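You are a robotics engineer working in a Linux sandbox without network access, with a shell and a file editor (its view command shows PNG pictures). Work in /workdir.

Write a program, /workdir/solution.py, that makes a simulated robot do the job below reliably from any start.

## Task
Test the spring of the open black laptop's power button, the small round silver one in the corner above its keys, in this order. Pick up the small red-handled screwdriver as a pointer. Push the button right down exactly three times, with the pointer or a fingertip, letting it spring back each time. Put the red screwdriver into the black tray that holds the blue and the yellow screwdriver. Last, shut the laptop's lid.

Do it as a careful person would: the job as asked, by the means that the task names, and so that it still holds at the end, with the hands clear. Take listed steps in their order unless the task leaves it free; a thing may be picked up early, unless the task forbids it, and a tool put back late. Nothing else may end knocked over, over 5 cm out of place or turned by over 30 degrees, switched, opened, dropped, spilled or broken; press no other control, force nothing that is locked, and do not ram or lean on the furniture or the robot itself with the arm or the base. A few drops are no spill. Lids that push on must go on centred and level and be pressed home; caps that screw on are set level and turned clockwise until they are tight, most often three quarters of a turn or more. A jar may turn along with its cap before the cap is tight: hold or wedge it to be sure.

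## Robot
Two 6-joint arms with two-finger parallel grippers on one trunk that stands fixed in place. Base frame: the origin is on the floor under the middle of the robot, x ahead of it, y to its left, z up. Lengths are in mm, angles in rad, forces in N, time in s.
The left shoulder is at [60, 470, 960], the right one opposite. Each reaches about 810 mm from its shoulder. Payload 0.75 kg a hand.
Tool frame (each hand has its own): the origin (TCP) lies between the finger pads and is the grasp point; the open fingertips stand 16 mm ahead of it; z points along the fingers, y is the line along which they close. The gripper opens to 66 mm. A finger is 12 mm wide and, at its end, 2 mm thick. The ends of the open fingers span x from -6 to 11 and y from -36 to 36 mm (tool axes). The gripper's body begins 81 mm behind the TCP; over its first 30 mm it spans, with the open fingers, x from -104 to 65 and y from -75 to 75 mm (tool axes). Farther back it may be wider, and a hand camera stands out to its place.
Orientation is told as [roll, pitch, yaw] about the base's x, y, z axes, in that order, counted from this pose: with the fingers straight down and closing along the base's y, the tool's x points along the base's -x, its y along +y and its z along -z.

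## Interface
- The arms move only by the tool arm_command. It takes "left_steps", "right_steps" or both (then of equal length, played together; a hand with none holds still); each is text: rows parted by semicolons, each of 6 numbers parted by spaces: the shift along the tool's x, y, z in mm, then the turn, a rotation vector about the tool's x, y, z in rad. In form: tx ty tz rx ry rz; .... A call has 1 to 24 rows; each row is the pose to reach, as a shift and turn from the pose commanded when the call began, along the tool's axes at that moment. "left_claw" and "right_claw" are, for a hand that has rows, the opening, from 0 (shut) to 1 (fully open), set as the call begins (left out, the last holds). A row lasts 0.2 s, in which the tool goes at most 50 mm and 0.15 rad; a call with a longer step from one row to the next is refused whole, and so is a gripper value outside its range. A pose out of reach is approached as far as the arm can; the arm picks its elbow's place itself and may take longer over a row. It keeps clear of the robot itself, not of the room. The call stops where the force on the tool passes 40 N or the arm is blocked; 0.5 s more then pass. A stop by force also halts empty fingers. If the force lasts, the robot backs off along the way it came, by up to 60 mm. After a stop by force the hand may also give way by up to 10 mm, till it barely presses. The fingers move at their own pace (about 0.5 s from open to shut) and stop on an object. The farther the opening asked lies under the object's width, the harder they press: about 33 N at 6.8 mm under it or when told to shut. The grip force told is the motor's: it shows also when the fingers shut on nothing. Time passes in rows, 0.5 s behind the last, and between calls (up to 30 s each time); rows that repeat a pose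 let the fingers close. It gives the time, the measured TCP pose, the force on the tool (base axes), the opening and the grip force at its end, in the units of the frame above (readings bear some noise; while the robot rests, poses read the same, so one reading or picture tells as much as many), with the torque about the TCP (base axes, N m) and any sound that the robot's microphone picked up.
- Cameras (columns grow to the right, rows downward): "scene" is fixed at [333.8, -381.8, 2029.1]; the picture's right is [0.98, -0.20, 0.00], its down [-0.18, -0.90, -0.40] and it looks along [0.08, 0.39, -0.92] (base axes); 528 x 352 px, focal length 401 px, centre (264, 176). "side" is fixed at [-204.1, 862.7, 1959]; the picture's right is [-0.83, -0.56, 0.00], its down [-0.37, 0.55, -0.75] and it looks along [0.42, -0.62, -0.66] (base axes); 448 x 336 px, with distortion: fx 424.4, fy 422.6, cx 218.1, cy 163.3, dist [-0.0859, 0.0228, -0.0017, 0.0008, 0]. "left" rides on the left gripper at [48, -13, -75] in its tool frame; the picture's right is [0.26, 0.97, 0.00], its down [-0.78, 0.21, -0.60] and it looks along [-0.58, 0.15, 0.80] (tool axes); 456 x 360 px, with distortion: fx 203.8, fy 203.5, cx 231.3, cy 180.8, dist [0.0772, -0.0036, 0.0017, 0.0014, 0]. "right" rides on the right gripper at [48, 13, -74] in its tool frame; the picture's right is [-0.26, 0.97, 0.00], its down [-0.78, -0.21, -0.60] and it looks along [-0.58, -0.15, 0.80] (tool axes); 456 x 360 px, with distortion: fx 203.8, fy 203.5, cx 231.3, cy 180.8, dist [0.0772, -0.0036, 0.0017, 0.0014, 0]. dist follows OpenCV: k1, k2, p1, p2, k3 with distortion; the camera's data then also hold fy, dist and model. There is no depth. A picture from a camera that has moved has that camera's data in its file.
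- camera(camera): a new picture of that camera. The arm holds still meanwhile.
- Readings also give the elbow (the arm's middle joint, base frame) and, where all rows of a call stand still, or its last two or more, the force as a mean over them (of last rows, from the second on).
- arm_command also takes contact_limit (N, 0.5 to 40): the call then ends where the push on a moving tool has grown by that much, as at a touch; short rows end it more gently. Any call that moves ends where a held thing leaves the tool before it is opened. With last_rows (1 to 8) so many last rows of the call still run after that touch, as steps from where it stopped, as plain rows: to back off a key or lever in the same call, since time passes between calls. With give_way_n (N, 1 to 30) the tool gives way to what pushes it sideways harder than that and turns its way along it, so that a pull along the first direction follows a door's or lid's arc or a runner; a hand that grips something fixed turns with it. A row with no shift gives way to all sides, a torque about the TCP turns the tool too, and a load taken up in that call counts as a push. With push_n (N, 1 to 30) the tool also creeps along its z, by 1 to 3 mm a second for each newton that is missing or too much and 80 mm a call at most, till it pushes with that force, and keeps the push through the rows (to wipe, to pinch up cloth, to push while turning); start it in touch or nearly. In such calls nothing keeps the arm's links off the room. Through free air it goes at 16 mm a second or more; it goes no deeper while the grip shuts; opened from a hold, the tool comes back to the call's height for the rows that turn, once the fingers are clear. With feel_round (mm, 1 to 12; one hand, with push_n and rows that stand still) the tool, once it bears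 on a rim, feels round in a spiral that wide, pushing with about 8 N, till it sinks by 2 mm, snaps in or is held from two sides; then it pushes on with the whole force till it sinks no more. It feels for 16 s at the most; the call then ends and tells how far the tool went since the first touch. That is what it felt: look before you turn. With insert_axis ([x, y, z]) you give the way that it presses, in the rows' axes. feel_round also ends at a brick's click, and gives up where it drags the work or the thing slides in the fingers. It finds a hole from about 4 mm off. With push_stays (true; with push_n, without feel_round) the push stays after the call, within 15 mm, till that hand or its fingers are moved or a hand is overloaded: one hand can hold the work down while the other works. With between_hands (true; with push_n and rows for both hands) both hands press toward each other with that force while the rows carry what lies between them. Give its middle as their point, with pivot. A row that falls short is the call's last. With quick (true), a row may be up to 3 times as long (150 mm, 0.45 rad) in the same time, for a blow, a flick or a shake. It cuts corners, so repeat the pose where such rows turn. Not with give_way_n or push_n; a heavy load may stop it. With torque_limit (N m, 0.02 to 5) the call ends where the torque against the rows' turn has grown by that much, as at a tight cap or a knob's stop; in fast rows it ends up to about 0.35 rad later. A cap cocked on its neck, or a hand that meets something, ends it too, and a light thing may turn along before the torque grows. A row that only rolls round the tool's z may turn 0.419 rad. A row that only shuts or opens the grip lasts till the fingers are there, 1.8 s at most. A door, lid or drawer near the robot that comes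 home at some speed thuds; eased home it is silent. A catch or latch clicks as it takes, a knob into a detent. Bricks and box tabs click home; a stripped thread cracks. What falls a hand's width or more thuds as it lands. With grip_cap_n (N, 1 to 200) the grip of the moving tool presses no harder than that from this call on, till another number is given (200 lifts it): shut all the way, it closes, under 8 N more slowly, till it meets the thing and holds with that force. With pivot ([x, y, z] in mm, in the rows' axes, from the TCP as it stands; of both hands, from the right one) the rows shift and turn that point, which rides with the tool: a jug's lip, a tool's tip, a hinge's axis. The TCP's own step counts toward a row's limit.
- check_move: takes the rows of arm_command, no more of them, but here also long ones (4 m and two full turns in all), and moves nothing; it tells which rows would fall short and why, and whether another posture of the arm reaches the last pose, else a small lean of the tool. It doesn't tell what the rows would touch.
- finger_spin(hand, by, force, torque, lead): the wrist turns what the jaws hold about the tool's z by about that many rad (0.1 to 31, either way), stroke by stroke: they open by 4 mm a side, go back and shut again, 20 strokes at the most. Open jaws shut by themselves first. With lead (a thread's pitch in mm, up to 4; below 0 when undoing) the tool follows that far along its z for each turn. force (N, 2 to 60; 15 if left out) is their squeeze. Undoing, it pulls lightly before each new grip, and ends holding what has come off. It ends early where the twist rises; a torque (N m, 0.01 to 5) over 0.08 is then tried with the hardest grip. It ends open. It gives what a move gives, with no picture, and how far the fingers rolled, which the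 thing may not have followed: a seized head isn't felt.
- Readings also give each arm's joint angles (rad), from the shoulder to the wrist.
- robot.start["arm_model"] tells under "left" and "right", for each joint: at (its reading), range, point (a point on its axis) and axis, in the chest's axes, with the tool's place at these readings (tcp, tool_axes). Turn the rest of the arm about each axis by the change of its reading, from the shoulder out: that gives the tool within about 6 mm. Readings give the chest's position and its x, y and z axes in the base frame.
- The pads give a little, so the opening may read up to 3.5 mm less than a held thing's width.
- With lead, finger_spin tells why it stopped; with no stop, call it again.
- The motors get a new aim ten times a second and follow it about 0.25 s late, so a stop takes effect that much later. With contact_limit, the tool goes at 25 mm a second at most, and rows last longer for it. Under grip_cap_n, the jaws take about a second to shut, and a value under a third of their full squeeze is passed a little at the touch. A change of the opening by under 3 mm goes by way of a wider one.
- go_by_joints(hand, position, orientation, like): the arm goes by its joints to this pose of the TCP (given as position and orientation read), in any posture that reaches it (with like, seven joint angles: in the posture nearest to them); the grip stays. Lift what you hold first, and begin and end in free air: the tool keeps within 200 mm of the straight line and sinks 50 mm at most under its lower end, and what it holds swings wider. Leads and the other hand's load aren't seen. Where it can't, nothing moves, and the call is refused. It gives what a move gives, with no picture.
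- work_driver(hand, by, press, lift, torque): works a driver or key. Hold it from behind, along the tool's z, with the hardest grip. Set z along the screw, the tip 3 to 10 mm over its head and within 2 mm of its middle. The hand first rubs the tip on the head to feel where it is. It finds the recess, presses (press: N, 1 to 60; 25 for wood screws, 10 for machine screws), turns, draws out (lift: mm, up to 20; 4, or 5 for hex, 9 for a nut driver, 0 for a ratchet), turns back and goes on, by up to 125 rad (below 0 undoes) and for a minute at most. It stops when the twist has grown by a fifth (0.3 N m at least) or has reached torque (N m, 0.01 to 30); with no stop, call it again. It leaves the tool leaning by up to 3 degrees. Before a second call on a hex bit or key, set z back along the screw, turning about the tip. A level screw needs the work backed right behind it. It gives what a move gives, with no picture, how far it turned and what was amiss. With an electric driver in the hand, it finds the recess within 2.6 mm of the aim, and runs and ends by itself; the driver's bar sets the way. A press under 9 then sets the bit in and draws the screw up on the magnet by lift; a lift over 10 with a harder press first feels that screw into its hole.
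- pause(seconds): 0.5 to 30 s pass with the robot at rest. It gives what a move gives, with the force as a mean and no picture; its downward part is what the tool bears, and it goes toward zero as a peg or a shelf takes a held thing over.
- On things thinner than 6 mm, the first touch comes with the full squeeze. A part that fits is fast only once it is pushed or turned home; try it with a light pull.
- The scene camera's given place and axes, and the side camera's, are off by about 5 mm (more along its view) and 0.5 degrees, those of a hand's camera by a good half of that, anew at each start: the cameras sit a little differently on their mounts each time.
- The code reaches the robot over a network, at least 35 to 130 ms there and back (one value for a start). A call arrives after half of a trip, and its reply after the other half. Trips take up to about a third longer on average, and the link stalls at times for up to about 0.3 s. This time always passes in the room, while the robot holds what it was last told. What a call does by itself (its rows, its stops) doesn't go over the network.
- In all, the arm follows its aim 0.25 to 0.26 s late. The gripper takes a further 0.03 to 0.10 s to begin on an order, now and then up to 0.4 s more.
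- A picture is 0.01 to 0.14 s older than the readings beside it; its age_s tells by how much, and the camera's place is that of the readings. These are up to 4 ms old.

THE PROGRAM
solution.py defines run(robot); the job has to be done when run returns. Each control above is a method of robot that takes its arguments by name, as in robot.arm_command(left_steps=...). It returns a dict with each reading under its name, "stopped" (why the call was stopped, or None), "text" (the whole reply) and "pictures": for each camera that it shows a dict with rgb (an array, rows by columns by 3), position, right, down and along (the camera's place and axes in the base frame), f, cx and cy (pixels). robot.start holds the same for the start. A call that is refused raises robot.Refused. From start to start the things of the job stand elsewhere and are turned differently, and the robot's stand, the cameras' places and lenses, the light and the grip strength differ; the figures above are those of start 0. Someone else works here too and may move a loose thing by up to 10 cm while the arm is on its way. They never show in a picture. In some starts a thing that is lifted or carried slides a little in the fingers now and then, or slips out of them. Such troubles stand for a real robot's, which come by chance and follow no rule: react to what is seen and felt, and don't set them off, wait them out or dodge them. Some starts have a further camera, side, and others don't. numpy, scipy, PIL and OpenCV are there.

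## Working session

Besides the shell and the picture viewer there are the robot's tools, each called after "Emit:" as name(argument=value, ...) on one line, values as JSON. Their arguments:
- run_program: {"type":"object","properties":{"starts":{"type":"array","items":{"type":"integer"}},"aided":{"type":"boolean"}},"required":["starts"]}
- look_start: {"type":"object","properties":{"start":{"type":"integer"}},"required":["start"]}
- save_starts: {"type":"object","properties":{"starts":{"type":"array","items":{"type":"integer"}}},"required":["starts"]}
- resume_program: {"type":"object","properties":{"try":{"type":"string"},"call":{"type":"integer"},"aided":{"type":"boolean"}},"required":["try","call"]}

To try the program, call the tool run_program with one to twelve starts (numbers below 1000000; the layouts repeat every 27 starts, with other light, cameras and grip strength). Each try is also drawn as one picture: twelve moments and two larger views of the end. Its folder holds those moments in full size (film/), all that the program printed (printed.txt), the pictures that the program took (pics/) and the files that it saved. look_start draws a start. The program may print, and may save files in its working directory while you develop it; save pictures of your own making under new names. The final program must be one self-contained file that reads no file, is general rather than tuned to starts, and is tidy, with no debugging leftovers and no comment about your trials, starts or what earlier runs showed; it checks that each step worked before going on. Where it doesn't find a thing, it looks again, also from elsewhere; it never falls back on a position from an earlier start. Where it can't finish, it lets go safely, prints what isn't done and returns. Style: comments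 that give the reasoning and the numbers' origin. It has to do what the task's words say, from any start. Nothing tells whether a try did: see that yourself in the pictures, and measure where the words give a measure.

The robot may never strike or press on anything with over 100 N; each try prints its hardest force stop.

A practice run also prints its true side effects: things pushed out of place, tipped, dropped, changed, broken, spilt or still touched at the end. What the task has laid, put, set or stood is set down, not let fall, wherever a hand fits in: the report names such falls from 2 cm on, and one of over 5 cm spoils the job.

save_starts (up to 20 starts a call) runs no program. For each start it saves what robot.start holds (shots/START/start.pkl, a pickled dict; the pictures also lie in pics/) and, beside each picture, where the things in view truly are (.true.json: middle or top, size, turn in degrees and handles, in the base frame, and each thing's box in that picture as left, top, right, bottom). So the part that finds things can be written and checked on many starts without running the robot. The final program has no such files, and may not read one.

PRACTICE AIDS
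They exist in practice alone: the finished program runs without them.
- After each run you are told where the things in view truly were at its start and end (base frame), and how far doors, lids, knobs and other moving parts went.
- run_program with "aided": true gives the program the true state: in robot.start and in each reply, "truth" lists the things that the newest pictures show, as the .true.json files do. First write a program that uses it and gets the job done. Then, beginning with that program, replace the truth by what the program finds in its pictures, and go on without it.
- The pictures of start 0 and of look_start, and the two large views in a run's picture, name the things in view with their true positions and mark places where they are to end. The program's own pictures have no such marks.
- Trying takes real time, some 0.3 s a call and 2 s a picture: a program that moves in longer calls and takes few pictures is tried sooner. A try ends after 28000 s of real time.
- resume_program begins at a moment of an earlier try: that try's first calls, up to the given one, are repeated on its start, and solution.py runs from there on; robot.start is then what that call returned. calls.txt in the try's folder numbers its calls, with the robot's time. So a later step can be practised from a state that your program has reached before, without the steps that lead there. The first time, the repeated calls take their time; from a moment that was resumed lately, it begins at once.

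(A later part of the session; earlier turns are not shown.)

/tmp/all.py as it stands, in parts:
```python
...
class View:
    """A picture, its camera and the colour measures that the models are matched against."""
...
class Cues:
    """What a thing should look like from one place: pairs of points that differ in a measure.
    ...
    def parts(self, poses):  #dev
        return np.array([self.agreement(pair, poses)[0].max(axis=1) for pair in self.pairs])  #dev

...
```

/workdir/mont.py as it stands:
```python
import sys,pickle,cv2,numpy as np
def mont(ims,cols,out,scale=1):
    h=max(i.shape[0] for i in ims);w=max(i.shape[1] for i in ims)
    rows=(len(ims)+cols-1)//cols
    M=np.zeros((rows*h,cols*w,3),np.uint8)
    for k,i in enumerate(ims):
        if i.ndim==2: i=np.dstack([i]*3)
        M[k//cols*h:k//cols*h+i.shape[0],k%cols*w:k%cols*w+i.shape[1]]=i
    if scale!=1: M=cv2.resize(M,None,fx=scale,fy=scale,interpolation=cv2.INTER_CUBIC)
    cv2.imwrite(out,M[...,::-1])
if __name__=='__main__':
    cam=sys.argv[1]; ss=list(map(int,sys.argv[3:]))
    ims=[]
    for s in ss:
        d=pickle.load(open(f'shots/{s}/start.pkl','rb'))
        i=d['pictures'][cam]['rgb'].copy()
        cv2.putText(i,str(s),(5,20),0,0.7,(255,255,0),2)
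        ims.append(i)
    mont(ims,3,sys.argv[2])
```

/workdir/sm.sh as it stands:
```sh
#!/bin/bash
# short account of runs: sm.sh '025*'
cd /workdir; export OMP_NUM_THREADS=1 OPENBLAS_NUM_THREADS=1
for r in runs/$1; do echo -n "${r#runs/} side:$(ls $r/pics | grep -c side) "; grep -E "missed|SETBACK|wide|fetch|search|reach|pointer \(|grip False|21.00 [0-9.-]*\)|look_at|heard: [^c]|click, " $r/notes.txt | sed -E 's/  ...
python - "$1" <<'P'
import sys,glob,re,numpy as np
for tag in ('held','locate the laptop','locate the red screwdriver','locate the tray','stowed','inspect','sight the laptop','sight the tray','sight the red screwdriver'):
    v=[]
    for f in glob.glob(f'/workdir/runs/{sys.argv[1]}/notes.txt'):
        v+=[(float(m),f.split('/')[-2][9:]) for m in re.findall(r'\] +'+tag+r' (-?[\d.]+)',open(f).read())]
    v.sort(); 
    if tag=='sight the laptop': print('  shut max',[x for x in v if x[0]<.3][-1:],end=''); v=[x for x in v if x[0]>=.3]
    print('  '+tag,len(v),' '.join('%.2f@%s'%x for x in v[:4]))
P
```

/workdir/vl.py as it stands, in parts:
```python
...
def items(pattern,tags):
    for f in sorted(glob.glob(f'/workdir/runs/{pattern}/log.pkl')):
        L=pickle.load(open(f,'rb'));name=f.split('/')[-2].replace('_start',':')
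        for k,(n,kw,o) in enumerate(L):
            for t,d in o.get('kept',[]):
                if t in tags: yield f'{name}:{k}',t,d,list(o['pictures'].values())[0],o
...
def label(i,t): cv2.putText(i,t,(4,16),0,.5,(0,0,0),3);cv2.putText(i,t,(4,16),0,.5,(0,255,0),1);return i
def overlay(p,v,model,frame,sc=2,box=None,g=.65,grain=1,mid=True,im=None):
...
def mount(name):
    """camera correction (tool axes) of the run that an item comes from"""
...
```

Emit:
run_program(starts=[122,123,124,125,126,127,129,131,132,133,134,135], aided=true)

```text
start 122: the program ran to its end; ended at 284 s after 96 calls; force stops 0; side effects: none; picture: runs/033_start122/film.png
truly, at the start (base frame, mm): precision screwdriver middle [511.0, -308.0, 887.0], turned 29.0 degrees; screwdriver tray top [509.0, -101.0, 884.0], turned 103.0 degrees; laptop lid middle [533.0, 200.0, 1017.0], turned to 85.3 degrees (shut 0.0, open 120.0); edge connector strip middle [498.0, 391.0, 881.0], turned -114.0 degrees; scrubbing brush middle [497.0, 700.0, 922.0], turned 0.0 degrees; memory board middle [589.0, 441.0, 881.0], turned 2.0 degrees; laptop middle [434.0, 193.0, 894.0], turned -86.0 degrees; plastic offcut middle [427.0, -164.0, 922.0], turned 48.0 degrees; coax socket middle [638.0, 420.0, 885.0], turned -76.0 degrees
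truly, at the end (base frame, mm): precision screwdriver middle [508.0, -90.0, 891.0], turned 101.0 degrees; screwdriver tray top [509.0, -98.0, 884.0], turned 103.0 degrees; laptop lid middle [432.0, 192.0, 912.0], turned to -0.0 degrees (shut 0.0, open 120.0); edge connector strip middle [498.0, 391.0, 881.0], turned -114.0 degrees; scrubbing brush middle [497.0, 700.0, 922.0], turned 0.0 degrees; memory board middle [589.0, 441.0, 881.0], turned 2.0 degrees; laptop middle [434.0, 192.0, 894.0], turned -87.0 degrees; plastic offcut middle [426.0, -161.0, 922.0], turned 48.0 degrees; coax socket middle [638.0, 420.0, 885.0], turned -76.0 degrees; coax socket middle [653.0, 399.0, 885.0], turned -76.0 degrees; coax socket middle [660.0, 438.0, 885.0], turned -38.0 degrees; coax socket middle [668.0, 419.0, 885.0], turned -22.0 degrees; coax socket middle [689.0, 460.0, 885.0], turned -140.0 degrees
truly, parts that move: laptop lid turns from 0 (shut) to 120 (open) degrees: 85.3 at the start, -0 to 85.3 on the way, -0 at the end; laptop power button slides from 0 (shut) to 1 (open) mm: -0 at the start, -0 to 1.1 on the way, -0 at the end
All done.

start 123: the program ran to its end; ended at 275 s after 94 calls; force stops 0; side effects: none; picture: runs/033_start123/film.png
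truly, at the start (base frame, mm): precision screwdriver middle [515.0, -396.0, 887.0], turned -98.0 degrees; screwdriver tray top [422.0, -285.0, 884.0], turned -78.0 degrees; laptop lid middle [433.0, 50.0, 1017.0], turned to 85.3 degrees (shut 0.0, open 120.0); scrubbing brush middle [397.0, 550.0, 922.0], turned 0.0 degrees; vice jaw middle [310.0, 740.0, 950.0], slid to 0.0 (shut 0.0, open 80.0); precision screwdriver middle [428.0, -323.0, 891.0], turned -81.0 degrees; screwdriver tray middle [422.0, -285.0, 900.0], turned -81.0 degrees; vice screw bar middle [235.0, 740.0, 926.0], turned to 0.0 degrees (shut 0.0, open -200.0); precision screwdriver middle [420.0, -271.0, 891.0], turned -81.0 degrees; edge connector strip middle [398.0, 241.0, 881.0], turned -114.0 degrees; memory board middle [489.0, 291.0, 881.0], turned 2.0 degrees; plastic offcut middle [505.0, -224.0, 922.0], turned -133.0 degrees; coax socket middle [538.0, 270.0, 885.0], turned -76.0 degrees; board fragment middle [600.0, -550.0, 884.0], turned -90.0 degrees; coax socket middle [589.0, 310.0, 885.0], turned -140.0 degrees; coax socket middle [553.0, 249.0, 885.0], turned -76.0 degrees
truly, at the end (base frame, mm): precision screwdriver middle [420.0, -297.0, 891.0], turned -81.0 degrees; screwdriver tray top [422.0, -285.0, 884.0], turned -78.0 degrees; laptop lid middle [331.0, 42.0, 912.0], turned to -0.0 degrees (shut 0.0, open 120.0); scrubbing brush middle [397.0, 550.0, 922.0], turned 0.0 degrees; precision screwdriver middle [428.0, -323.0, 891.0], turned -81.0 degrees; screwdriver tray middle [422.0, -285.0, 900.0], turned -81.0 degrees; vice jaw middle [310.0, 740.0, 950.0], slid to 0.0 (shut 0.0, open 80.0); precision screwdriver middle [420.0, -271.0, 891.0], turned -81.0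 degrees; edge connector strip middle [398.0, 241.0, 881.0], turned -114.0 degrees; vice screw bar middle [235.0, 740.0, 926.0], turned to 0.0 degrees (shut 0.0, open -200.0); memory board middle [489.0, 291.0, 881.0], turned 2.0 degrees; plastic offcut middle [505.0, -224.0, 922.0], turned -133.0 degrees; coax socket middle [538.0, 270.0, 885.0], turned -76.0 degrees; board fragment middle [600.0, -550.0, 884.0], turned -90.0 degrees; coax socket middle [589.0, 310.0, 885.0], turned -140.0 degrees; board fragment middle [567.0, -243.0, 896.0], turned 131.0 degrees
truly, parts that move: laptop lid turns from 0 (shut) to 120 (open) degrees: 85.3 at the start, -0 to 85.3 on the way, -0 at the end; vice jaw slides from 0 (shut) to 80 (open) mm: 0 at the start, 0 to 0 on the way, 0 at the end; vice screw bar turns from 0 (shut) to -200 (open) degrees: 0 at the start, 0 to 0 on the way, 0 at the end; laptop power button slides from 0 (shut) to 1 (open) mm: -0 at the start, -0 to 1.1 on the way, -0 at the end
All done.

start 124: the program ran to its end; ended at 266 s after 89 calls; force stops 0; side effects: none; picture: runs/033_start124/film.png
truly, at the start (base frame, mm): precision screwdriver middle [504.0, -468.0, 887.0], turned -176.0 degrees; screwdriver tray top [482.0, -241.0, 884.0], turned -90.0 degrees; laptop lid middle [483.0, 50.0, 1017.0], turned to 85.3 degrees (shut 0.0, open 120.0); scrubbing brush middle [447.0, 550.0, 922.0], turned 0.0 degrees; vice jaw middle [360.0, 740.0, 950.0], slid to 0.0 (shut 0.0, open 80.0); vice screw bar middle [285.0, 740.0, 926.0], turned to 0.0 degrees (shut 0.0, open -200.0); precision screwdriver middle [480.0, -279.0, 891.0], turned -93.0 degrees; edge connector strip middle [448.0, 241.0, 881.0], turned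 -114.0 degrees; screwdriver tray middle [482.0, -241.0, 900.0], turned -93.0 degrees; memory board middle [539.0, 291.0, 881.0], turned 2.0 degrees; spray bottle trigger middle [595.0, 748.0, 1105.0], turned to -0.0 degrees (shut 0.0, open 20.0); precision screwdriver middle [483.0, -227.0, 891.0], turned -93.0 degrees; antenna lead middle [392.0, -137.0, 870.0]; antenna lead middle [413.0, -142.0, 868.0]
truly, at the end (base frame, mm): precision screwdriver middle [479.0, -251.0, 891.0], turned -95.0 degrees; screwdriver tray top [482.0, -245.0, 884.0], turned -90.0 degrees; laptop lid middle [382.0, 41.0, 912.0], turned to -0.0 degrees (shut 0.0, open 120.0); scrubbing brush middle [447.0, 550.0, 922.0], turned 0.0 degrees; vice jaw middle [360.0, 740.0, 950.0], slid to 0.0 (shut 0.0, open 80.0); vice screw bar middle [285.0, 740.0, 926.0], turned to 0.0 degrees (shut 0.0, open -200.0); precision screwdriver middle [479.0, -289.0, 891.0], turned -94.0 degrees; edge connector strip middle [448.0, 241.0, 881.0], turned -114.0 degrees; screwdriver tray middle [482.0, -245.0, 900.0], turned -94.0 degrees; memory board middle [539.0, 291.0, 881.0], turned 2.0 degrees; precision screwdriver middle [482.0, -234.0, 891.0], turned -94.0 degrees; spray bottle trigger middle [595.0, 748.0, 1105.0], turned to -0.0 degrees (shut 0.0, open 20.0); antenna lead middle [392.0, -137.0, 870.0]; antenna lead middle [412.0, -143.0, 868.0]; plastic offcut middle [576.0, -202.0, 922.0], turned -145.0 degrees; board fragment middle [650.0, -550.0, 884.0], turned -90.0 degrees
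truly, parts that move: laptop lid turns from 0 (shut) to 120 (open) degrees: 85.3 at the start, -0 to 85.3 on the way, -0 at the end; vice jaw slides from 0 (shut) to 80 (open) mm: 0 at the start, 0 to 0 on the way, 0 at the end; vice screw bar turns from 0 (shut) to -200 (open) degrees: 0 at the start, 0 to 0 on the way, 0 at the end; spray bottle trigger turns from 0 (shut) to 20 (open) degrees: -0 at the start, -0 to -0 on the way, -0 at the end; disk eraser switch turns from -22 (shut) to 22 (open) degrees: -22 at the start, -22 to -22 on the way, -22 at the end; laptop power button slides from 0 (shut) to 1 (open) mm: -0 at the start, -0 to 1.1 on the way, -0 at the end
All done.

start 125: the program ran to its end; ended at 282 s after 95 calls; force stops 0; side effects: none; picture: runs/033_start125/film.png
truly, at the start (base frame, mm): precision screwdriver middle [467.0, -442.0, 887.0], turned 8.0 degrees; screwdriver tray top [441.0, -272.0, 884.0], turned 103.0 degrees; laptop lid middle [483.0, 50.0, 1017.0], turned to 85.3 degrees (shut 0.0, open 120.0); plastic offcut middle [359.0, -335.0, 922.0], turned 49.0 degrees; scrubbing brush middle [447.0, 550.0, 922.0], turned 0.0 degrees; precision screwdriver middle [443.0, -286.0, 891.0], turned 100.0 degrees; vice jaw middle [360.0, 740.0, 950.0], slid to 0.0 (shut 0.0, open 80.0); vice screw bar middle [285.0, 740.0, 926.0], turned to 0.0 degrees (shut 0.0, open -200.0); screwdriver tray middle [441.0, -272.0, 900.0], turned 100.0 degrees; precision screwdriver middle [434.0, -235.0, 891.0], turned 100.0 degrees; memory board middle [539.0, 291.0, 881.0], turned 2.0 degrees
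truly, at the end (base frame, mm): precision screwdriver middle [439.0, -260.0, 891.0], turned 100.0 degrees; screwdriver tray top [442.0, -275.0, 884.0], turned 103.0 degrees; laptop lid middle [382.0, 42.0, 912.0], turned to -0.0 degrees (shut 0.0, open 120.0); plastic offcut middle [360.0, -339.0, 922.0], turned 49.0 degrees; scrubbing brush middle [447.0, 550.0, 922.0], turned 0.0 degrees; precision screwdriver middle [444.0, -290.0, 891.0], turned 100.0 degrees; vice jaw middle [360.0, 740.0, 950.0], slid to 0.0 (shut 0.0, open 80.0); screwdriver tray middle [442.0, -275.0, 900.0], turned 100.0 degrees; vice screw bar middle [285.0, 740.0, 926.0], turned to 0.0 degrees (shut 0.0, open -200.0); precision screwdriver middle [436.0, -242.0, 891.0], turned 99.0 degrees; memory board middle [539.0, 291.0, 881.0], turned 2.0 degrees; coax socket middle [610.0, 288.0, 885.0], turned -38.0 degrees; antenna lead middle [412.0, -143.0, 868.0]; board fragment middle [650.0, -550.0, 884.0], turned -90.0 degrees; coax socket middle [639.0, 310.0, 885.0], turned -140.0 degrees; board fragment middle [617.0, -243.0, 896.0], turned 131.0 degrees
truly, parts that move: laptop lid turns from 0 (shut) to 120 (open) degrees: 85.3 at the start, -0 to 85.3 on the way, -0 at the end; vice jaw slides from 0 (shut) to 80 (open) mm: 0 at the start, 0 to 0 on the way, 0 at the end; vice screw bar turns from 0 (shut) to -200 (open) degrees: 0 at the start, 0 to 0 on the way, 0 at the end; laptop power button slides from 0 (shut) to 1 (open) mm: -0 at the start, -0 to 1.1 on the way, -0 at the end
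All done.

start 126: the program ran to its end; ended at 290 s after 97 calls; force stops 0; side effects: none; picture: runs/033_start126/film.png
truly, at the start (base frame, mm): precision screwdriver middle [578.0, -395.0, 887.0], turned -35.0 degrees; screwdriver tray top [428.0, -251.0, 884.0], turned 94.0 degrees; laptop lid middle [433.0, 50.0, 1017.0], turned to 85.3 degrees (shut 0.0, open 120.0); scrubbing brush middle [397.0, 550.0, 922.0], turned 0.0 degrees; plastic offcut middle [336.0, -299.0, 922.0], turned 39.0 degrees; vice jaw middle [310.0, 740.0, 950.0], slid to 0.0 (shut 0.0, open 80.0); precision screwdriver middle [428.0, -265.0, 891.0], turned 91.0 degrees; vice screw bar middle [235.0, 740.0, 926.0], turned to 0.0 degrees (shut 0.0, open -200.0); screwdriver tray middle [428.0, -251.0, 900.0], turned 90.0 degrees; edge connector strip middle [398.0, 241.0, 881.0], turned -114.0 degrees; spray bottle trigger middle [545.0, 748.0, 1105.0], turned to -0.0 degrees (shut 0.0, open 20.0); memory board middle [489.0, 291.0, 881.0], turned 2.0 degrees; precision screwdriver middle [428.0, -213.0, 891.0], turned 91.0 degrees; board fragment middle [600.0, -550.0, 884.0], turned -90.0 degrees; coax socket middle [560.0, 288.0, 885.0], turned -38.0 degrees; coax socket middle [589.0, 310.0, 885.0], turned -140.0 degrees
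truly, at the end (base frame, mm): precision screwdriver middle [427.0, -238.0, 891.0], turned -89.0 degrees; screwdriver tray top [428.0, -249.0, 884.0], turned 94.0 degrees; laptop lid middle [331.0, 42.0, 912.0], turned to -0.0 degrees (shut 0.0, open 120.0); scrubbing brush middle [397.0, 550.0, 922.0], turned 0.0 degrees; plastic offcut middle [337.0, -299.0, 922.0], turned 39.0 degrees; vice jaw middle [310.0, 740.0, 950.0], slid to 0.0 (shut 0.0, open 80.0); precision screwdriver middle [428.0, -264.0, 891.0], turned 91.0 degrees; edge connector strip middle [398.0, 241.0, 881.0], turned -114.0 degrees; vice screw bar middle [235.0, 740.0, 926.0], turned to 0.0 degrees (shut 0.0, open -200.0); screwdriver tray middle [428.0, -249.0, 900.0], turned 91.0 degrees; memory board middle [489.0, 291.0, 881.0], turned 2.0 degrees; precision screwdriver middle [428.0, -212.0, 891.0], turned 91.0 degrees; spray bottle trigger middle [545.0, 748.0, 1105.0], turned to -0.0 degrees (shut 0.0, open 20.0); coax socket middle [560.0, 288.0, 885.0], turned -38.0 degrees; board fragment middle [600.0, -550.0, 884.0], turned -90.0 degrees; coax socket middle [589.0, 310.0, 885.0], turned -140.0 degrees
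truly, parts that move: laptop lid turns from 0 (shut) to 120 (open) degrees: 85.3 at the start, -0 to 85.3 on the way, -0 at the end; vice jaw slides from 0 (shut) to 80 (open) mm: 0 at the start, 0 to 0 on the way, 0 at the end; vice screw bar turns from 0 (shut) to -200 (open) degrees: 0 at the start, 0 to 0 on the way, 0 at the end; spray bottle trigger turns from 0 (shut) to 20 (open) degrees: -0 at the start, -0 to -0 on the way, -0 at the end; laptop power button slides from 0 (shut) to 1 (open) mm: -0 at the start, -0 to 1.1 on the way, -0 at the end
All done.

start 127: the program ran to its end; ended at 312 s after 107 calls; force stops 0; side effects: none; picture: runs/033_start127/film.png
truly, at the start (base frame, mm): precision screwdriver middle [386.0, -486.0, 887.0], turned -103.0 degrees; laptop power button middle [429.0, -123.0, 906.0], slid to -0.0 (shut 0.0, open 1.0); screwdriver tray top [432.0, -291.0, 884.0], turned -90.0 degrees; laptop lid middle [433.0, 0.0, 1017.0], turned to 85.3 degrees (shut 0.0, open 120.0); scrubbing brush middle [397.0, 500.0, 922.0], turned 0.0 degrees; vice jaw middle [310.0, 690.0, 950.0], slid to 0.0 (shut 0.0, open 80.0); vice screw bar middle [235.0, 690.0, 926.0], turned to 0.0 degrees (shut 0.0, open -200.0); spray bottle trigger middle [545.0, 698.0, 1105.0], turned to -0.0 degrees (shut 0.0, open 20.0); precision screwdriver middle [430.0, -329.0, 891.0], turned -93.0 degrees; screwdriver tray middle [432.0, -291.0, 900.0], turned -93.0 degrees; precision screwdriver middle [433.0, -277.0, 891.0], turned -93.0 degrees; plastic offcut middle [527.0, -249.0, 922.0], turned -145.0 degrees; edge connector strip middle [398.0, 191.0, 881.0], turned -114.0 degrees; antenna lead middle [363.0, -192.0,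 868.0]; antenna lead middle [342.0, -187.0, 870.0]; memory board middle [489.0, 241.0, 881.0], turned 2.0 degrees
truly, at the end (base frame, mm): precision screwdriver middle [429.0, -300.0, 891.0], turned -93.0 degrees; screwdriver tray top [432.0, -291.0, 884.0], turned -90.0 degrees; laptop lid middle [332.0, -9.0, 912.0], turned to -0.0 degrees (shut 0.0, open 120.0); scrubbing brush middle [397.0, 500.0, 922.0], turned 0.0 degrees; vice jaw middle [310.0, 690.0, 950.0], slid to 0.0 (shut 0.0, open 80.0); precision screwdriver middle [430.0, -329.0, 891.0], turned -94.0 degrees; vice screw bar middle [235.0, 690.0, 926.0], turned to 0.0 degrees (shut 0.0, open -200.0); screwdriver tray middle [432.0, -291.0, 900.0], turned -93.0 degrees; precision screwdriver middle [433.0, -277.0, 891.0], turned -93.0 degrees; spray bottle trigger middle [545.0, 698.0, 1105.0], turned to -0.0 degrees (shut 0.0, open 20.0); plastic offcut middle [527.0, -249.0, 922.0], turned -145.0 degrees; antenna lead middle [362.0, -193.0, 868.0]; antenna lead middle [342.0, -187.0, 870.0]; edge connector strip middle [398.0, 191.0, 881.0], turned -114.0 degrees; memory board middle [489.0, 241.0, 881.0], turned 2.0 degrees; board fragment middle [567.0, -293.0, 896.0], turned 131.0 degrees
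truly, parts that move: laptop power button slides from 0 (shut) to 1 (open) mm: -0 at the start, -0 to 1.1 on the way, -0 at the end; laptop lid turns from 0 (shut) to 120 (open) degrees: 85.3 at the start, -0 to 85.3 on the way, -0 at the end; vice jaw slides from 0 (shut) to 80 (open) mm: 0 at the start, 0 to 0 on the way, 0 at the end; vice screw bar turns from 0 (shut) to -200 (open) degrees: 0 at the start, 0 to 0 on the way, 0 at the end; spray bottle trigger turns from 0 (shut) to 20 (open) degrees: -0 at the start, -0 to -0 on the way, -0 at the end
All done.

start 129: the program ran to its end; ended at 274 s after 93 calls; force stops 0; side effects: none; picture: runs/033_start129/film.png
truly, at the start (base frame, mm): precision screwdriver middle [624.0, -381.0, 887.0], turned 97.0 degrees; screwdriver tray top [482.0, -260.0, 884.0], turned -103.0 degrees; laptop lid middle [533.0, 50.0, 1017.0], turned to 85.3 degrees (shut 0.0, open 120.0); scrubbing brush middle [497.0, 550.0, 922.0], turned 0.0 degrees; vice screw bar middle [335.0, 740.0, 926.0], turned to 0.0 degrees (shut 0.0, open -200.0); vice jaw middle [410.0, 740.0, 950.0], slid to 0.0 (shut 0.0, open 80.0); precision screwdriver middle [471.0, -296.0, 891.0], turned -106.0 degrees; screwdriver tray middle [482.0, -260.0, 900.0], turned -106.0 degrees; precision screwdriver middle [486.0, -247.0, 891.0], turned -106.0 degrees; plastic offcut middle [584.0, -240.0, 922.0], turned -158.0 degrees; memory board middle [589.0, 291.0, 881.0], turned 2.0 degrees; spray bottle trigger middle [645.0, 748.0, 1105.0], turned to -0.0 degrees (shut 0.0, open 20.0)
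truly, at the end (base frame, mm): precision screwdriver middle [475.0, -272.0, 891.0], turned -106.0 degrees; screwdriver tray top [482.0, -260.0, 884.0], turned -103.0 degrees; laptop lid middle [432.0, 41.0, 912.0], turned to -0.0 degrees (shut 0.0, open 120.0); scrubbing brush middle [497.0, 550.0, 922.0], turned 0.0 degrees; vice screw bar middle [335.0, 740.0, 926.0], turned to 0.0 degrees (shut 0.0, open -200.0); vice jaw middle [410.0, 740.0, 950.0], slid to 0.0 (shut 0.0, open 80.0); precision screwdriver middle [471.0, -297.0, 891.0], turned -106.0 degrees; screwdriver tray middle [482.0, -260.0, 900.0], turned -106.0 degrees; precision screwdriver middle [486.0, -247.0, 891.0], turned -106.0 degrees; memory board middle [589.0, 291.0, 881.0], turned 2.0 degrees; plastic offcut middle [584.0, -240.0, 922.0], turned -158.0 degrees; spray bottle trigger middle [645.0, 748.0, 1105.0], turned to -0.0 degrees (shut 0.0, open 20.0); antenna lead middle [462.0, -143.0, 868.0]; coax socket middle [638.0, 270.0, 885.0], turned -76.0 degrees
truly, parts that move: laptop lid turns from 0 (shut) to 120 (open) degrees: 85.3 at the start, -0 to 85.3 on the way, -0 at the end; vice screw bar turns from 0 (shut) to -200 (open) degrees: 0 at the start, 0 to 0 on the way, 0 at the end; vice jaw slides from 0 (shut) to 80 (open) mm: 0 at the start, 0 to 0 on the way, 0 at the end; spray bottle trigger turns from 0 (shut) to 20 (open) degrees: -0 at the start, -0 to -0 on the way, -0 at the end; laptop power button slides from 0 (shut) to 1 (open) mm: -0 at the start, -0 to 1.1 on the way, -0 at the end
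All done.

start 131: the program ran to its end; ended at 294 s after 101 calls; force stops 0; side effects: none; picture: runs/033_start131/film.png
truly, at the start (base frame, mm): precision screwdriver middle [495.0, -365.0, 887.0], turned 173.0 degrees; screwdriver tray top [437.0, -187.0, 884.0], turned 92.0 degrees; laptop lid middle [483.0, 100.0, 1017.0], turned to 85.3 degrees (shut 0.0, open 120.0); scrubbing brush middle [447.0, 600.0, 922.0], turned 0.0 degrees; plastic offcut middle [344.0, -233.0, 922.0], turned 37.0 degrees; vice jaw middle [360.0, 790.0, 950.0], slid to 0.0 (shut 0.0, open 80.0); memory board middle [539.0, 341.0, 881.0], turned 2.0 degrees; precision screwdriver middle [437.0, -201.0, 891.0], turned 89.0 degrees; vice screw bar middle [285.0, 790.0, 926.0], turned to 0.0 degrees (shut 0.0, open -200.0); screwdriver tray middle [437.0, -187.0, 900.0], turned 89.0 degrees; coax socket middle [588.0, 320.0, 885.0], turned -76.0 degrees; precision screwdriver middle [438.0, -149.0, 891.0], turned 89.0 degrees; coax socket middle [610.0, 338.0, 885.0], turned -38.0 degrees; coax socket middle [603.0, 299.0, 885.0], turned -76.0 degrees; spray bottle trigger middle [595.0, 798.0, 1105.0], turned to -0.0 degrees (shut 0.0, open 20.0); coax socket middle [618.0, 319.0, 885.0], turned -22.0 degrees
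truly, at the end (base frame, mm): precision screwdriver middle [434.0, -173.0, 891.0], turned -91.0 degrees; screwdriver tray top [437.0, -189.0, 884.0], turned 92.0 degrees; laptop lid middle [382.0, 91.0, 912.0], turned to -0.0 degrees (shut 0.0, open 120.0); scrubbing brush middle [447.0, 600.0, 922.0], turned 0.0 degrees; plastic offcut middle [344.0, -234.0, 922.0], turned 37.0 degrees; memory board middle [539.0, 341.0, 881.0], turned 2.0 degrees; precision screwdriver middle [436.0, -212.0, 891.0], turned 89.0 degrees; vice jaw middle [360.0, 790.0, 950.0], slid to 0.0 (shut 0.0, open 80.0); vice screw bar middle [285.0, 790.0, 926.0], turned to 0.0 degrees (shut 0.0, open -200.0); screwdriver tray middle [437.0, -189.0, 900.0], turned 88.0 degrees; coax socket middle [588.0, 320.0, 885.0], turned -76.0 degrees; precision screwdriver middle [438.0, -155.0, 891.0], turned 89.0 degrees; coax socket middle [610.0, 338.0, 885.0], turned -38.0 degrees; coax socket middle [618.0, 319.0, 885.0], turned -22.0 degrees; coax socket middle [639.0, 360.0, 885.0], turned -140.0 degrees; board fragment middle [650.0, -500.0, 884.0], turned -90.0 degrees
truly, parts that move: laptop lid turns from 0 (shut) to 120 (open) degrees: 85.3 at the start, -0 to 85.3 on the way, -0 at the end; vice jaw slides from 0 (shut) to 80 (open) mm: 0 at the start, 0 to 0 on the way, 0 at the end; vice screw bar turns from 0 (shut) to -200 (open) degrees: 0 at the start, 0 to 0 on the way, 0 at the end; spray bottle trigger turns from 0 (shut) to 20 (open) degrees: -0 at the start, -0 to -0 on the way, -0 at the end; disk eraser switch turns from -22 (shut) to 22 (open) degrees: -22 at the start, -22 to -22 on the way, -22 at the end; laptop power button slides from 0 (shut) to 1 (open) mm: -0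 at the start, -0 to 1.1 on the way, -0 at the end
All done.

start 132: the program ran to its end; ended at 296 s after 105 calls; force stops 0; side effects: none; picture: runs/033_start132/film.png
truly, at the start (base frame, mm): precision screwdriver middle [518.0, -496.0, 887.0], turned -92.0 degrees; screwdriver tray top [454.0, -326.0, 884.0], turned 66.0 degrees; laptop lid middle [483.0, 50.0, 1017.0], turned to 85.3 degrees (shut 0.0, open 120.0); plastic offcut middle [351.0, -326.0, 922.0], turned 11.0 degrees; scrubbing brush middle [447.0, 550.0, 922.0], turned 0.0 degrees; precision screwdriver middle [448.0, -338.0, 891.0], turned 63.0 degrees; screwdriver tray middle [454.0, -326.0, 900.0], turned 63.0 degrees; vice jaw middle [360.0, 740.0, 950.0], slid to 0.0 (shut 0.0, open 80.0); vice screw bar middle [285.0, 740.0, 926.0], turned to 0.0 degrees (shut 0.0, open -200.0); precision screwdriver middle [471.0, -292.0, 891.0], turned 63.0 degrees; memory board middle [539.0, 291.0, 881.0], turned 2.0 degrees
truly, at the end (base frame, mm): precision screwdriver middle [451.0, -314.0, 891.0], turned 63.0 degrees; screwdriver tray top [450.0, -325.0, 884.0], turned 65.0 degrees; laptop lid middle [381.0, 42.0, 912.0], turned to -0.0 degrees (shut 0.0, open 120.0); plastic offcut middle [347.0, -322.0, 922.0], turned 10.0 degrees; scrubbing brush middle [447.0, 550.0, 922.0], turned 0.0 degrees; precision screwdriver middle [443.0, -337.0, 891.0], turned 61.0 degrees; screwdriver tray middle [450.0, -325.0, 900.0], turned 61.0 degrees; precision screwdriver middle [468.0, -292.0, 891.0], turned 61.0 degrees; vice jaw middle [360.0, 740.0, 950.0], slid to 0.0 (shut 0.0, open 80.0); vice screw bar middle [285.0, 740.0, 926.0], turned to 0.0 degrees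 (shut 0.0, open -200.0); memory board middle [539.0, 291.0, 881.0], turned 2.0 degrees; antenna lead middle [412.0, -142.0, 868.0]; board fragment middle [650.0, -550.0, 884.0], turned -90.0 degrees; coax socket middle [639.0, 310.0, 885.0], turned -140.0 degrees; board fragment middle [617.0, -243.0, 896.0], turned 131.0 degrees; plastic offcut middle [653.0, 305.0, 891.0], turned -76.0 degrees
truly, parts that move: laptop lid turns from 0 (shut) to 120 (open) degrees: 85.3 at the start, -0 to 85.3 on the way, -0 at the end; vice jaw slides from 0 (shut) to 80 (open) mm: 0 at the start, 0 to 0 on the way, 0 at the end; vice screw bar turns from 0 (shut) to -200 (open) degrees: 0 at the start, 0 to 0 on the way, 0 at the end; disk eraser switch turns from -22 (shut) to 22 (open) degrees: -22 at the start, -22 to -22 on the way, -22 at the end; laptop power button slides from 0 (shut) to 1 (open) mm: -0 at the start, -0 to 1.1 on the way, -0 at the end
All done.

start 133: the program ran to its end; ended at 281 s after 95 calls; force stops 0; side effects: none; picture: runs/033_start133/film.png
truly, at the start (base frame, mm): precision screwdriver middle [600.0, -409.0, 887.0], turned 56.0 degrees; screwdriver tray top [481.0, -252.0, 884.0], turned -96.0 degrees; laptop lid middle [483.0, 50.0, 1017.0], turned to 85.3 degrees (shut 0.0, open 120.0); scrubbing brush middle [447.0, 550.0, 922.0], turned 0.0 degrees; vice jaw middle [360.0, 740.0, 950.0], slid to 0.0 (shut 0.0, open 80.0); vice screw bar middle [285.0, 740.0, 926.0], turned to 0.0 degrees (shut 0.0, open -200.0); precision screwdriver middle [475.0, -289.0, 891.0], turned -100.0 degrees; screwdriver tray middle [481.0, -252.0, 900.0], turned -100.0 degrees; memory board middle [539.0, 291.0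, 881.0], turned 2.0 degrees; spray bottle trigger middle [595.0, 748.0, 1105.0], turned to -0.0 degrees (shut 0.0, open 20.0); precision screwdriver middle [483.0, -238.0, 891.0], turned -100.0 degrees; plastic offcut middle [580.0, -221.0, 922.0], turned -151.0 degrees
truly, at the end (base frame, mm): precision screwdriver middle [476.0, -263.0, 891.0], turned -100.0 degrees; screwdriver tray top [481.0, -251.0, 884.0], turned -96.0 degrees; laptop lid middle [382.0, 41.0, 912.0], turned to -0.0 degrees (shut 0.0, open 120.0); scrubbing brush middle [447.0, 550.0, 922.0], turned 0.0 degrees; vice jaw middle [360.0, 740.0, 950.0], slid to 0.0 (shut 0.0, open 80.0); vice screw bar middle [285.0, 740.0, 926.0], turned to 0.0 degrees (shut 0.0, open -200.0); precision screwdriver middle [475.0, -289.0, 891.0], turned -100.0 degrees; screwdriver tray middle [481.0, -251.0, 900.0], turned -100.0 degrees; memory board middle [539.0, 291.0, 881.0], turned 2.0 degrees; precision screwdriver middle [484.0, -237.0, 891.0], turned -100.0 degrees; spray bottle trigger middle [595.0, 748.0, 1105.0], turned to -0.0 degrees (shut 0.0, open 20.0); plastic offcut middle [580.0, -220.0, 922.0], turned -151.0 degrees; antenna lead middle [392.0, -137.0, 870.0]; antenna lead middle [412.0, -143.0, 868.0]; board fragment middle [650.0, -550.0, 884.0], turned -90.0 degrees; coax socket middle [639.0, 310.0, 885.0], turned -140.0 degrees
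truly, parts that move: laptop lid turns from 0 (shut) to 120 (open) degrees: 85.3 at the start, -0 to 85.3 on the way, -0 at the end; vice jaw slides from 0 (shut) to 80 (open) mm: 0 at the start, 0 to 0 on the way, 0 at the end; vice screw bar turns from 0 (shut) to -200 (open) degrees: 0 at the start, 0 to 0 on the way, 0 at the end; spray bottle trigger turns from 0 (shut) to 20 (open) degrees: -0 at the start, -0 to -0 on the way, -0 at the end; laptop power button slides from 0 (shut) to 1 (open) mm: -0 at the start, -0 to 1.1 on the way, -0 at the end
All done.

start 134: the program ran to its end; ended at 279 s after 99 calls; force stops 0; side effects: none; picture: runs/033_start134/film.png
truly, at the start (base frame, mm): precision screwdriver middle [383.0, -409.0, 887.0], turned -169.0 degrees; screwdriver tray top [442.0, -205.0, 884.0], turned -87.0 degrees; laptop lid middle [433.0, 100.0, 1017.0], turned to 85.3 degrees (shut 0.0, open 120.0); scrubbing brush middle [397.0, 600.0, 922.0], turned 0.0 degrees; edge connector strip middle [398.0, 291.0, 881.0], turned -114.0 degrees; memory board middle [489.0, 341.0, 881.0], turned 2.0 degrees; vice jaw middle [310.0, 790.0, 950.0], slid to 0.0 (shut 0.0, open 80.0); precision screwdriver middle [442.0, -243.0, 891.0], turned -90.0 degrees; vice screw bar middle [235.0, 790.0, 926.0], turned to 0.0 degrees (shut 0.0, open -200.0); screwdriver tray middle [442.0, -205.0, 900.0], turned -90.0 degrees; board fragment middle [600.0, -500.0, 884.0], turned -90.0 degrees; coax socket middle [589.0, 360.0, 885.0], turned -140.0 degrees; spray bottle trigger middle [545.0, 798.0, 1105.0], turned to -0.0 degrees (shut 0.0, open 20.0); plastic offcut middle [603.0, 355.0, 891.0], turned -76.0 degrees; precision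 screwdriver middle [442.0, -191.0, 891.0], turned -90.0 degrees; shielded socket middle [633.0, 402.0, 888.0], turned 93.0 degrees
truly, at the end (base frame, mm): precision screwdriver middle [440.0, -220.0, 891.0], turned -90.0 degrees; screwdriver tray top [442.0, -205.0, 884.0], turned -87.0 degrees; laptop lid middle [332.0, 92.0, 912.0], turned to -0.0 degrees (shut 0.0, open 120.0); scrubbing brush middle [397.0, 600.0, 922.0], turned 0.0 degrees; edge connector strip middle [398.0, 291.0, 881.0], turned -114.0 degrees; memory board middle [489.0, 341.0, 881.0], turned 2.0 degrees; precision screwdriver middle [442.0, -252.0, 891.0], turned -90.0 degrees; vice jaw middle [310.0, 790.0, 950.0], slid to 0.0 (shut 0.0, open 80.0); screwdriver tray middle [442.0, -205.0, 900.0], turned -90.0 degrees; coax socket middle [589.0, 360.0, 885.0], turned -140.0 degrees; vice screw bar middle [235.0, 790.0, 926.0], turned to 0.0 degrees (shut 0.0, open -200.0); board fragment middle [600.0, -500.0, 884.0], turned -90.0 degrees; plastic offcut middle [603.0, 355.0, 891.0], turned -76.0 degrees; precision screwdriver middle [442.0, -191.0, 891.0], turned -90.0 degrees; shielded socket middle [633.0, 402.0, 888.0], turned 93.0 degrees; board fragment middle [631.0, 388.0, 884.0], turned -137.0 degrees
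truly, parts that move: laptop lid turns from 0 (shut) to 120 (open) degrees: 85.3 at the start, -0 to 85.3 on the way, -0 at the end; vice jaw slides from 0 (shut) to 80 (open) mm: 0 at the start, 0 to 0 on the way, 0 at the end; vice screw bar turns from 0 (shut) to -200 (open) degrees: 0 at the start, 0 to 0 on the way, 0 at the end; spray bottle trigger turns from 0 (shut) to 20 (open) degrees: -0 at the start, -0 to -0 on the way, -0 at the end; disk eraser switch turns from -22 (shut) to 22 (open) degrees: -22 at the start, -22 to -22 on the way, -22 at the end; laptop power button slides from 0 (shut) to 1 (open) mm: -0 at the start, -0 to 1.1 on the way, -0 at the end
All done.

start 135: the program ran to its end; ended at 286 s after 98 calls; force stops 0; side effects: none; picture: runs/033_start135/film.png
truly, at the start (base frame, mm): precision screwdriver middle [631.0, -293.0, 887.0], turned -150.0 degrees; screwdriver tray top [544.0, -124.0, 884.0], turned 95.0 degrees; laptop lid middle [533.0, 200.0, 1017.0], turned to 85.3 degrees (shut 0.0, open 120.0); edge connector strip middle [498.0, 391.0, 881.0], turned -114.0 degrees; scrubbing brush middle [497.0, 700.0, 922.0], turned 0.0 degrees; memory board middle [589.0, 441.0, 881.0], turned 2.0 degrees; laptop middle [434.0, 193.0, 894.0], turned -86.0 degrees; plastic offcut middle [453.0, -174.0, 922.0], turned 40.0 degrees; coax socket middle [638.0, 420.0, 885.0], turned -76.0 degrees
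truly, at the end (base frame, mm): precision screwdriver middle [542.0, -108.0, 891.0], turned 92.0 degrees; screwdriver tray top [544.0, -124.0, 884.0], turned 95.0 degrees; laptop lid middle [432.0, 192.0, 912.0], turned to -0.0 degrees (shut 0.0, open 120.0); edge connector strip middle [498.0, 391.0, 881.0], turned -114.0 degrees; scrubbing brush middle [497.0, 700.0, 922.0], turned 0.0 degrees; memory board middle [589.0, 441.0, 881.0], turned 2.0 degrees; laptop middle [434.0, 192.0, 894.0], turned -87.0 degrees; plastic offcut middle [453.0, -174.0, 922.0], turned 40.0 degrees; coax socket middle [638.0, 420.0, 885.0], turned -76.0 degrees; coax socket middle [653.0, 399.0, 885.0], turned -76.0 degrees; coax socket middle [660.0, 438.0, 885.0], turned -38.0 degrees; coax socket middle [668.0, 419.0, 885.0], turned -22.0 degrees; coax socket middle [689.0, 460.0, 885.0], turned -140.0 degrees
truly, parts that move: laptop lid turns from 0 (shut) to 120 (open) degrees: 85.3 at the start, -0 to 85.3 on the way, -0 at the end; disk eraser switch turns from -22 (shut) to 22 (open) degrees: -22 at the start, -22 to -22 on the way, -22 at the end; laptop power button slides from 0 (shut) to 1 (open) mm: -0 at the start, -0 to 1.1 on the way, -0 at the end
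All done.
```

```bash
cd /workdir && export OMP_NUM_THREADS=1 OPENBLAS_NUM_THREADS=1; ./sm.sh '033*'; grep -h inside runs/033*/notes.txt | awk 'NR%2==0'; for r in runs/033_start12[2-6] runs/032_start120 runs/032_start113; do echo $r; sed -n '/behind/,$p' $r/notes.txt | cut -c1-150; done
```

```text
033_start122 side:18 [32] pointer (61 25 -35 10.70)
033_start123 side:18 [31] pointer (61 25 -30 8.84)
033_start124 side:18 [30] pointer (61 25 -30 10.02)
033_start125 side:18 [33] pointer (61 25 -30 9.42)
033_start126 side:18 [35] pointer (61 28 -35 10.22)
033_start127 side:20 [16] wide fit 0.06 0.45; [46] pointer (61 28 -35 9.81)
033_start129 side:18 [31] pointer (61 25 -30 10.27)
033_start131 side:18 [30] pointer (58 28 -35 9.74)
033_start132 side:20 [17] wide fit 0.07 0.20; [17] search 0.23 [ 603.1 -459.5 887.2]; [42] pointer (61 25 -35 8.91)
033_start133 side:18 [31] pointer (55 28 -35 8.58)
033_start134 side:18 [71] look_at [ 443.7 -206.9 881.7] 330 75 0; [33] pointer (61 25 -35 9.50)
033_start135 side:18 [30] pointer (61 28 -35 10.58)
  held 152 0.34@132 0.34@132 0.36@132 0.36@132
  locate the laptop 89 0.36@131 0.42@122 0.42@122 0.43@122
  locate the red screwdriver 40 0.20@132 0.45@127 0.51@123 0.57@123
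  locate the tray 59 0.24@133 0.27@125 0.37@123 0.37@131
  stowed 12 0.64@123 0.65@122 0.66@126 0.67@124
  inspect 24 0.53@131 0.60@135 0.62@127 0.62@131
  shut max [(0.15, '127')]  sight the laptop 48 0.45@125 0.45@125 0.45@125 0.45@125
  sight the tray 12 0.52@131 0.53@125 0.58@122 0.60@123
  sight the red screwdriver 27 0.22@134 0.62@131 0.63@126 0.65@122
[73] inside [-76.2   7.8  10.7] [77.7 11.7 10.9]
[69] inside [ 74.4 -11.8  11.2] [-79.6 -10.7  11. ]
[66] inside [74.2 -7.4 14.4] [-79.8  -6.1  14.3]
[72] inside [-78.2  14.6  11.3] [75.8 15.6 11.3]
[73] inside [77.6 12.3 11.6] [-76.4  12.3  11.4]
[84] inside [74.1 -8.5 13.5] [-79.9  -8.8  12.9]
[70] inside [ 74.7 -11.9  10. ] [-79.3 -13.    9.6]
[78] inside [74.4 18.3 11.7] [-79.5  15.6  11.4]
[81] inside [73.3 12.4 12.4] [-80.6   6.8  12.7]
[71] inside [ 73.6 -12.   13.9] [-80.4 -13.2  14. ]
[75] inside [ 76.1 -13.7  11.6] [-77.9 -14.1  10.2]
[75] inside [-77.9  17.1  12.6] [76.1 17.  12.5]
runs/033_start122
[81] behind t=233 at [ 587.6  329.4 1091.4] err [-0.5  1.6 -2.4] ang 0.7 qerr [ 3 -3 13  4 -5  0] bias [-1  0 -3 -5  1  3] F [14.3, 2.2, 0.2] gap 0.0
[90]    stroke 935.60 14.53 3 [0.7, 5.4, 25.2]
[90] closed True t=271 at [455.2 312.6 935.6] err [ 0.9 -1.7  3.3] ang 1.8 qerr [  4 -10  12 -30 -12  35] bias [-1  0 -3 -5  1  3] F [0.7, 5.4, 25.2] 
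[92] travel left 2 -78.27 [ 309.9  470.  1109.9]
[96] sight the laptop 0.14 0.46 fixed [675.2 -56.1 905. ] 8.11
runs/033_start123
[77] behind t=224 at [ 471.1  191.8 1091.7] err [-1.5  1.1 -2.1] ang 0.6 qerr [-1 -2  5 12 -1 -2] bias [  1   2  -5 -11   2   2] F [-15.5, 6.3, -2.9] 
[86]    stroke 925.10 8.41 3 [-7.0, 6.7, 13.0]
[87]    stroke 925.00 11.13 3 [-8.2, 6.9, 16.9]
[88]    stroke 924.90 13.60 3 [-11.6, 9.7, 21.3]
[88] closed True t=264 at [338.5 175.5 924.9] err [-0.4 -0.5 -7.4] ang 0.9 qerr [ -1  12  21 -50 -30  52] bias [  1   2  -5 -11   2   2] F [-11.6, 9.7
[90] travel left 2 -69.87 [ 310.1  470.1 1109.9]
[94] sight the laptop 0.15 0.51 fixed [ 520.2 -149.6  905. ] -8.85
runs/033_start124
[74] behind t=217 at [ 526.5  187.5 1091. ] err [-0.1  1.5 -2.8] ang 0.4 qerr [ 2  4 -1  7  4  3] bias [-1  1 -1 -6  0 -2] F [-14.5, 4.7, -2.3] gap 0.
[83]    stroke 933.70 15.45 3 [-3.9, 8.0, 23.9]
[83] closed True t=254 at [393.3 172.1 933.7] err [ 0.5 -0.4  1.4] ang 1.6 qerr [  0  -7  15 -33 -23  35] bias [-1  1 -1 -6  0 -2] F [-3.9, 8.0, 23.9]
[85] travel left 2 -77.86 [ 310.1  469.8 1110. ]
[89] sight the laptop 0.13 0.43 fixed [ 594.  -217.4  905. ] -17.70
runs/033_start125
[80] behind t=231 at [ 532.1  183.3 1092.3] err [ 0.2  2.1 -1.5] ang 0.5 qerr [ 3  0 -1 10  2 -1] bias [  0   0   1 -10   1   3] F [-17.3, 6.3, -3.3] 
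[89]    stroke 931.30 13.46 3 [0.8, 6.4, 24.5]
[89] closed True t=270 at [398.1 166.6 931.3] err [ 0.  -0.7 -1. ] ang 1.8 qerr [  6  -3  22 -52 -23  56] bias [  0   0   1 -10   1   3] F [0.8, 6.4, 
[91] travel left 2 -74.69 [ 309.9  470.1 1110. ]
[95] sight the laptop 0.14 0.48 fixed [682.9  47.4 905. ] 35.58
runs/033_start126
[81] behind t=239 at [ 480.7  182.4 1092.5] err [ 0.2  1.1 -1.3] ang 0.7 qerr [  0   1  -3  14  -2 -10] bias [  0   2  -5 -11   2   5] F [-14.5, 6.1, 
[90]    stroke 931.30 12.13 3 [-2.3, 9.5, 23.5]
[91]    stroke 931.20 15.38 3 [-7.2, 9.1, 23.2]
[91] closed True t=278 at [348.  168.6 931.2] err [ 1.6 -1.4 -1.1] ang 1.7 qerr [  1   2  17 -50 -27  49] bias [  0   2  -5 -11   2   5] F [-7.2, 9.1,
[93] travel left 2 -75.27 [ 310.   469.9 1109.9]
[97] sight the laptop 0.14 0.48 fixed [ 539.8 -189.9  905. ] 17.61
runs/032_start120
[74] behind t=214 at [ 487.4  235.1 1092.1] err [-0.6  0.6 -1.7] ang 0.5 qerr [-1  0  2  9 -3 -2] bias [ 1  3 -3 -8  3  3] F [-14.8, 2.1, -2.9] gap 0.
[81]    !! None ['heard: thud']
[83]    stroke 930.60 11.36 3 [-8.1, 9.6, 21.4]
[84]    stroke 930.50 14.54 3 [-9.4, 8.3, 25.0]
[84] closed True t=253 at [355.3 220.8 930.5] err [ 1.2 -1.3 -1.8] ang 1.7 qerr [  2   2  18 -47 -25  50] bias [ 1  3 -3 -8  3  3] F [-9.4, 8.3, 25.0]
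[86] travel left 2 -71.91 [ 310.   469.9 1110. ]
[89] sight the laptop 0.13 0.43 fixed [639.3   0.6 905. ] 35.22
runs/032_start113
[77] behind t=216 at [ 536.3  178.5 1091.7] err [-1.  -0.7 -2.1] ang 0.9 qerr [ -4   2  -2  10   3 -14] bias [  2   0   1 -10  -1   5] F [-19.0, 6.5, 
[85]    !! None ['heard: thud']
[86]    stroke 927.80 11.95 3 [-2.4, 4.0, 15.4]
[87]    stroke 927.80 14.58 3 [-7.5, 5.8, 16.1]
[87] closed True t=255 at [402.3 166.8 927.8] err [-1.1 -0.  -4.5] ang 1.2 qerr [  1   1  24 -40 -27  40] bias [  2   0   1 -10  -1   5] F [-7.5, 5.8,
[89] travel left 2 -71.74 [ 310.   470.  1109.9]
[92] sight the laptop 0.13 0.45 fixed [655.9 -41.6 905. ] 28.52
```

```bash
cd /workdir && export OMP_NUM_THREADS=1 OPENBLAS_NUM_THREADS=1 && grep " held" runs/033_start132/notes.txt; cat > t51.py <<'E'
from vl import *
ims=[]
it=sorted(items(sys.argv[1],['held']),key=lambda x:x[2]['score'])[:int(sys.argv[2])]
for name,t,d,p,o in it:
    v=View(p,True,d['tool'][:3,:3]@mount(name))
    print(name,Cues(v,held_model,d['found'],1).parts(d['found'][None]).T)
    ims.append(label(overlay(p,v,held_model,d['found'],2,g=.7,box=(120,20,320,290)),f"{name} {d['score']:.2f}"))
mont(ims,4,'v/z.png')
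E
python t51.py 033_start132 4
```

```text
[37]    held 0.47 [36.8  2.5  7.7] [-0.9  1.8] [47. 47.]
[42]    held 0.45 [37.9  2.   4.9] [-2.   4.6] [40. 45. 45.]
[44]    held 0.45 [38.4  2.2  4.5] [-2.2  5.2] [45. 45. 45.]
[46]    held 0.43 [39.3  2.1  3.8] [-2.1  6.2] [43. 43. 43.]
[48]    held 0.40 [39.2  2.6  3.1] [-2.4  7.3] [40. 40. 40.]
[50]    held 0.36 [39.3  2.5  3.2] [-2.4  7.1] [36. 37. 37.]
[54]    held 0.34 [39.1  2.4  1.5] [-2.5  9.5] [34. 34. 34.]
[57]    held 0.34 [39.2  2.7  1.1] [-2.7 10.1] [34. 35. 35.]
[59]    held 0.36 [39.2  2.9  1. ] [-2.8 10.2] [36. 37. 37.]
[66]    held 0.46 [38.9  2.9  0.2] [-2.4 11.7] [46. 47. 48.]
[68]    held 0.45 [38.2  3.1  1.8] [-1.9  9.9] [45. 47. 47.]
[70]    held 0.47 [38.3  2.9  1.6] [-1.8 10.2] [47. 48. 48.]
[74]    held 0.43 [38.   2.8  0.3] [-1.8 12.3] [43. 43. 43.]
033:132:54 [[0.15 0.35 0.35 0.47 0.55 0.33 0.09]]
033:132:57 [[0.12 0.34 0.44 0.49 0.56 0.35 0.13]]
033:132:50 [[0.17 0.42 0.44 0.43 0.56 0.39 0.11]]
033:132:59 [[0.14 0.35 0.45 0.49 0.57 0.38 0.17]]
```

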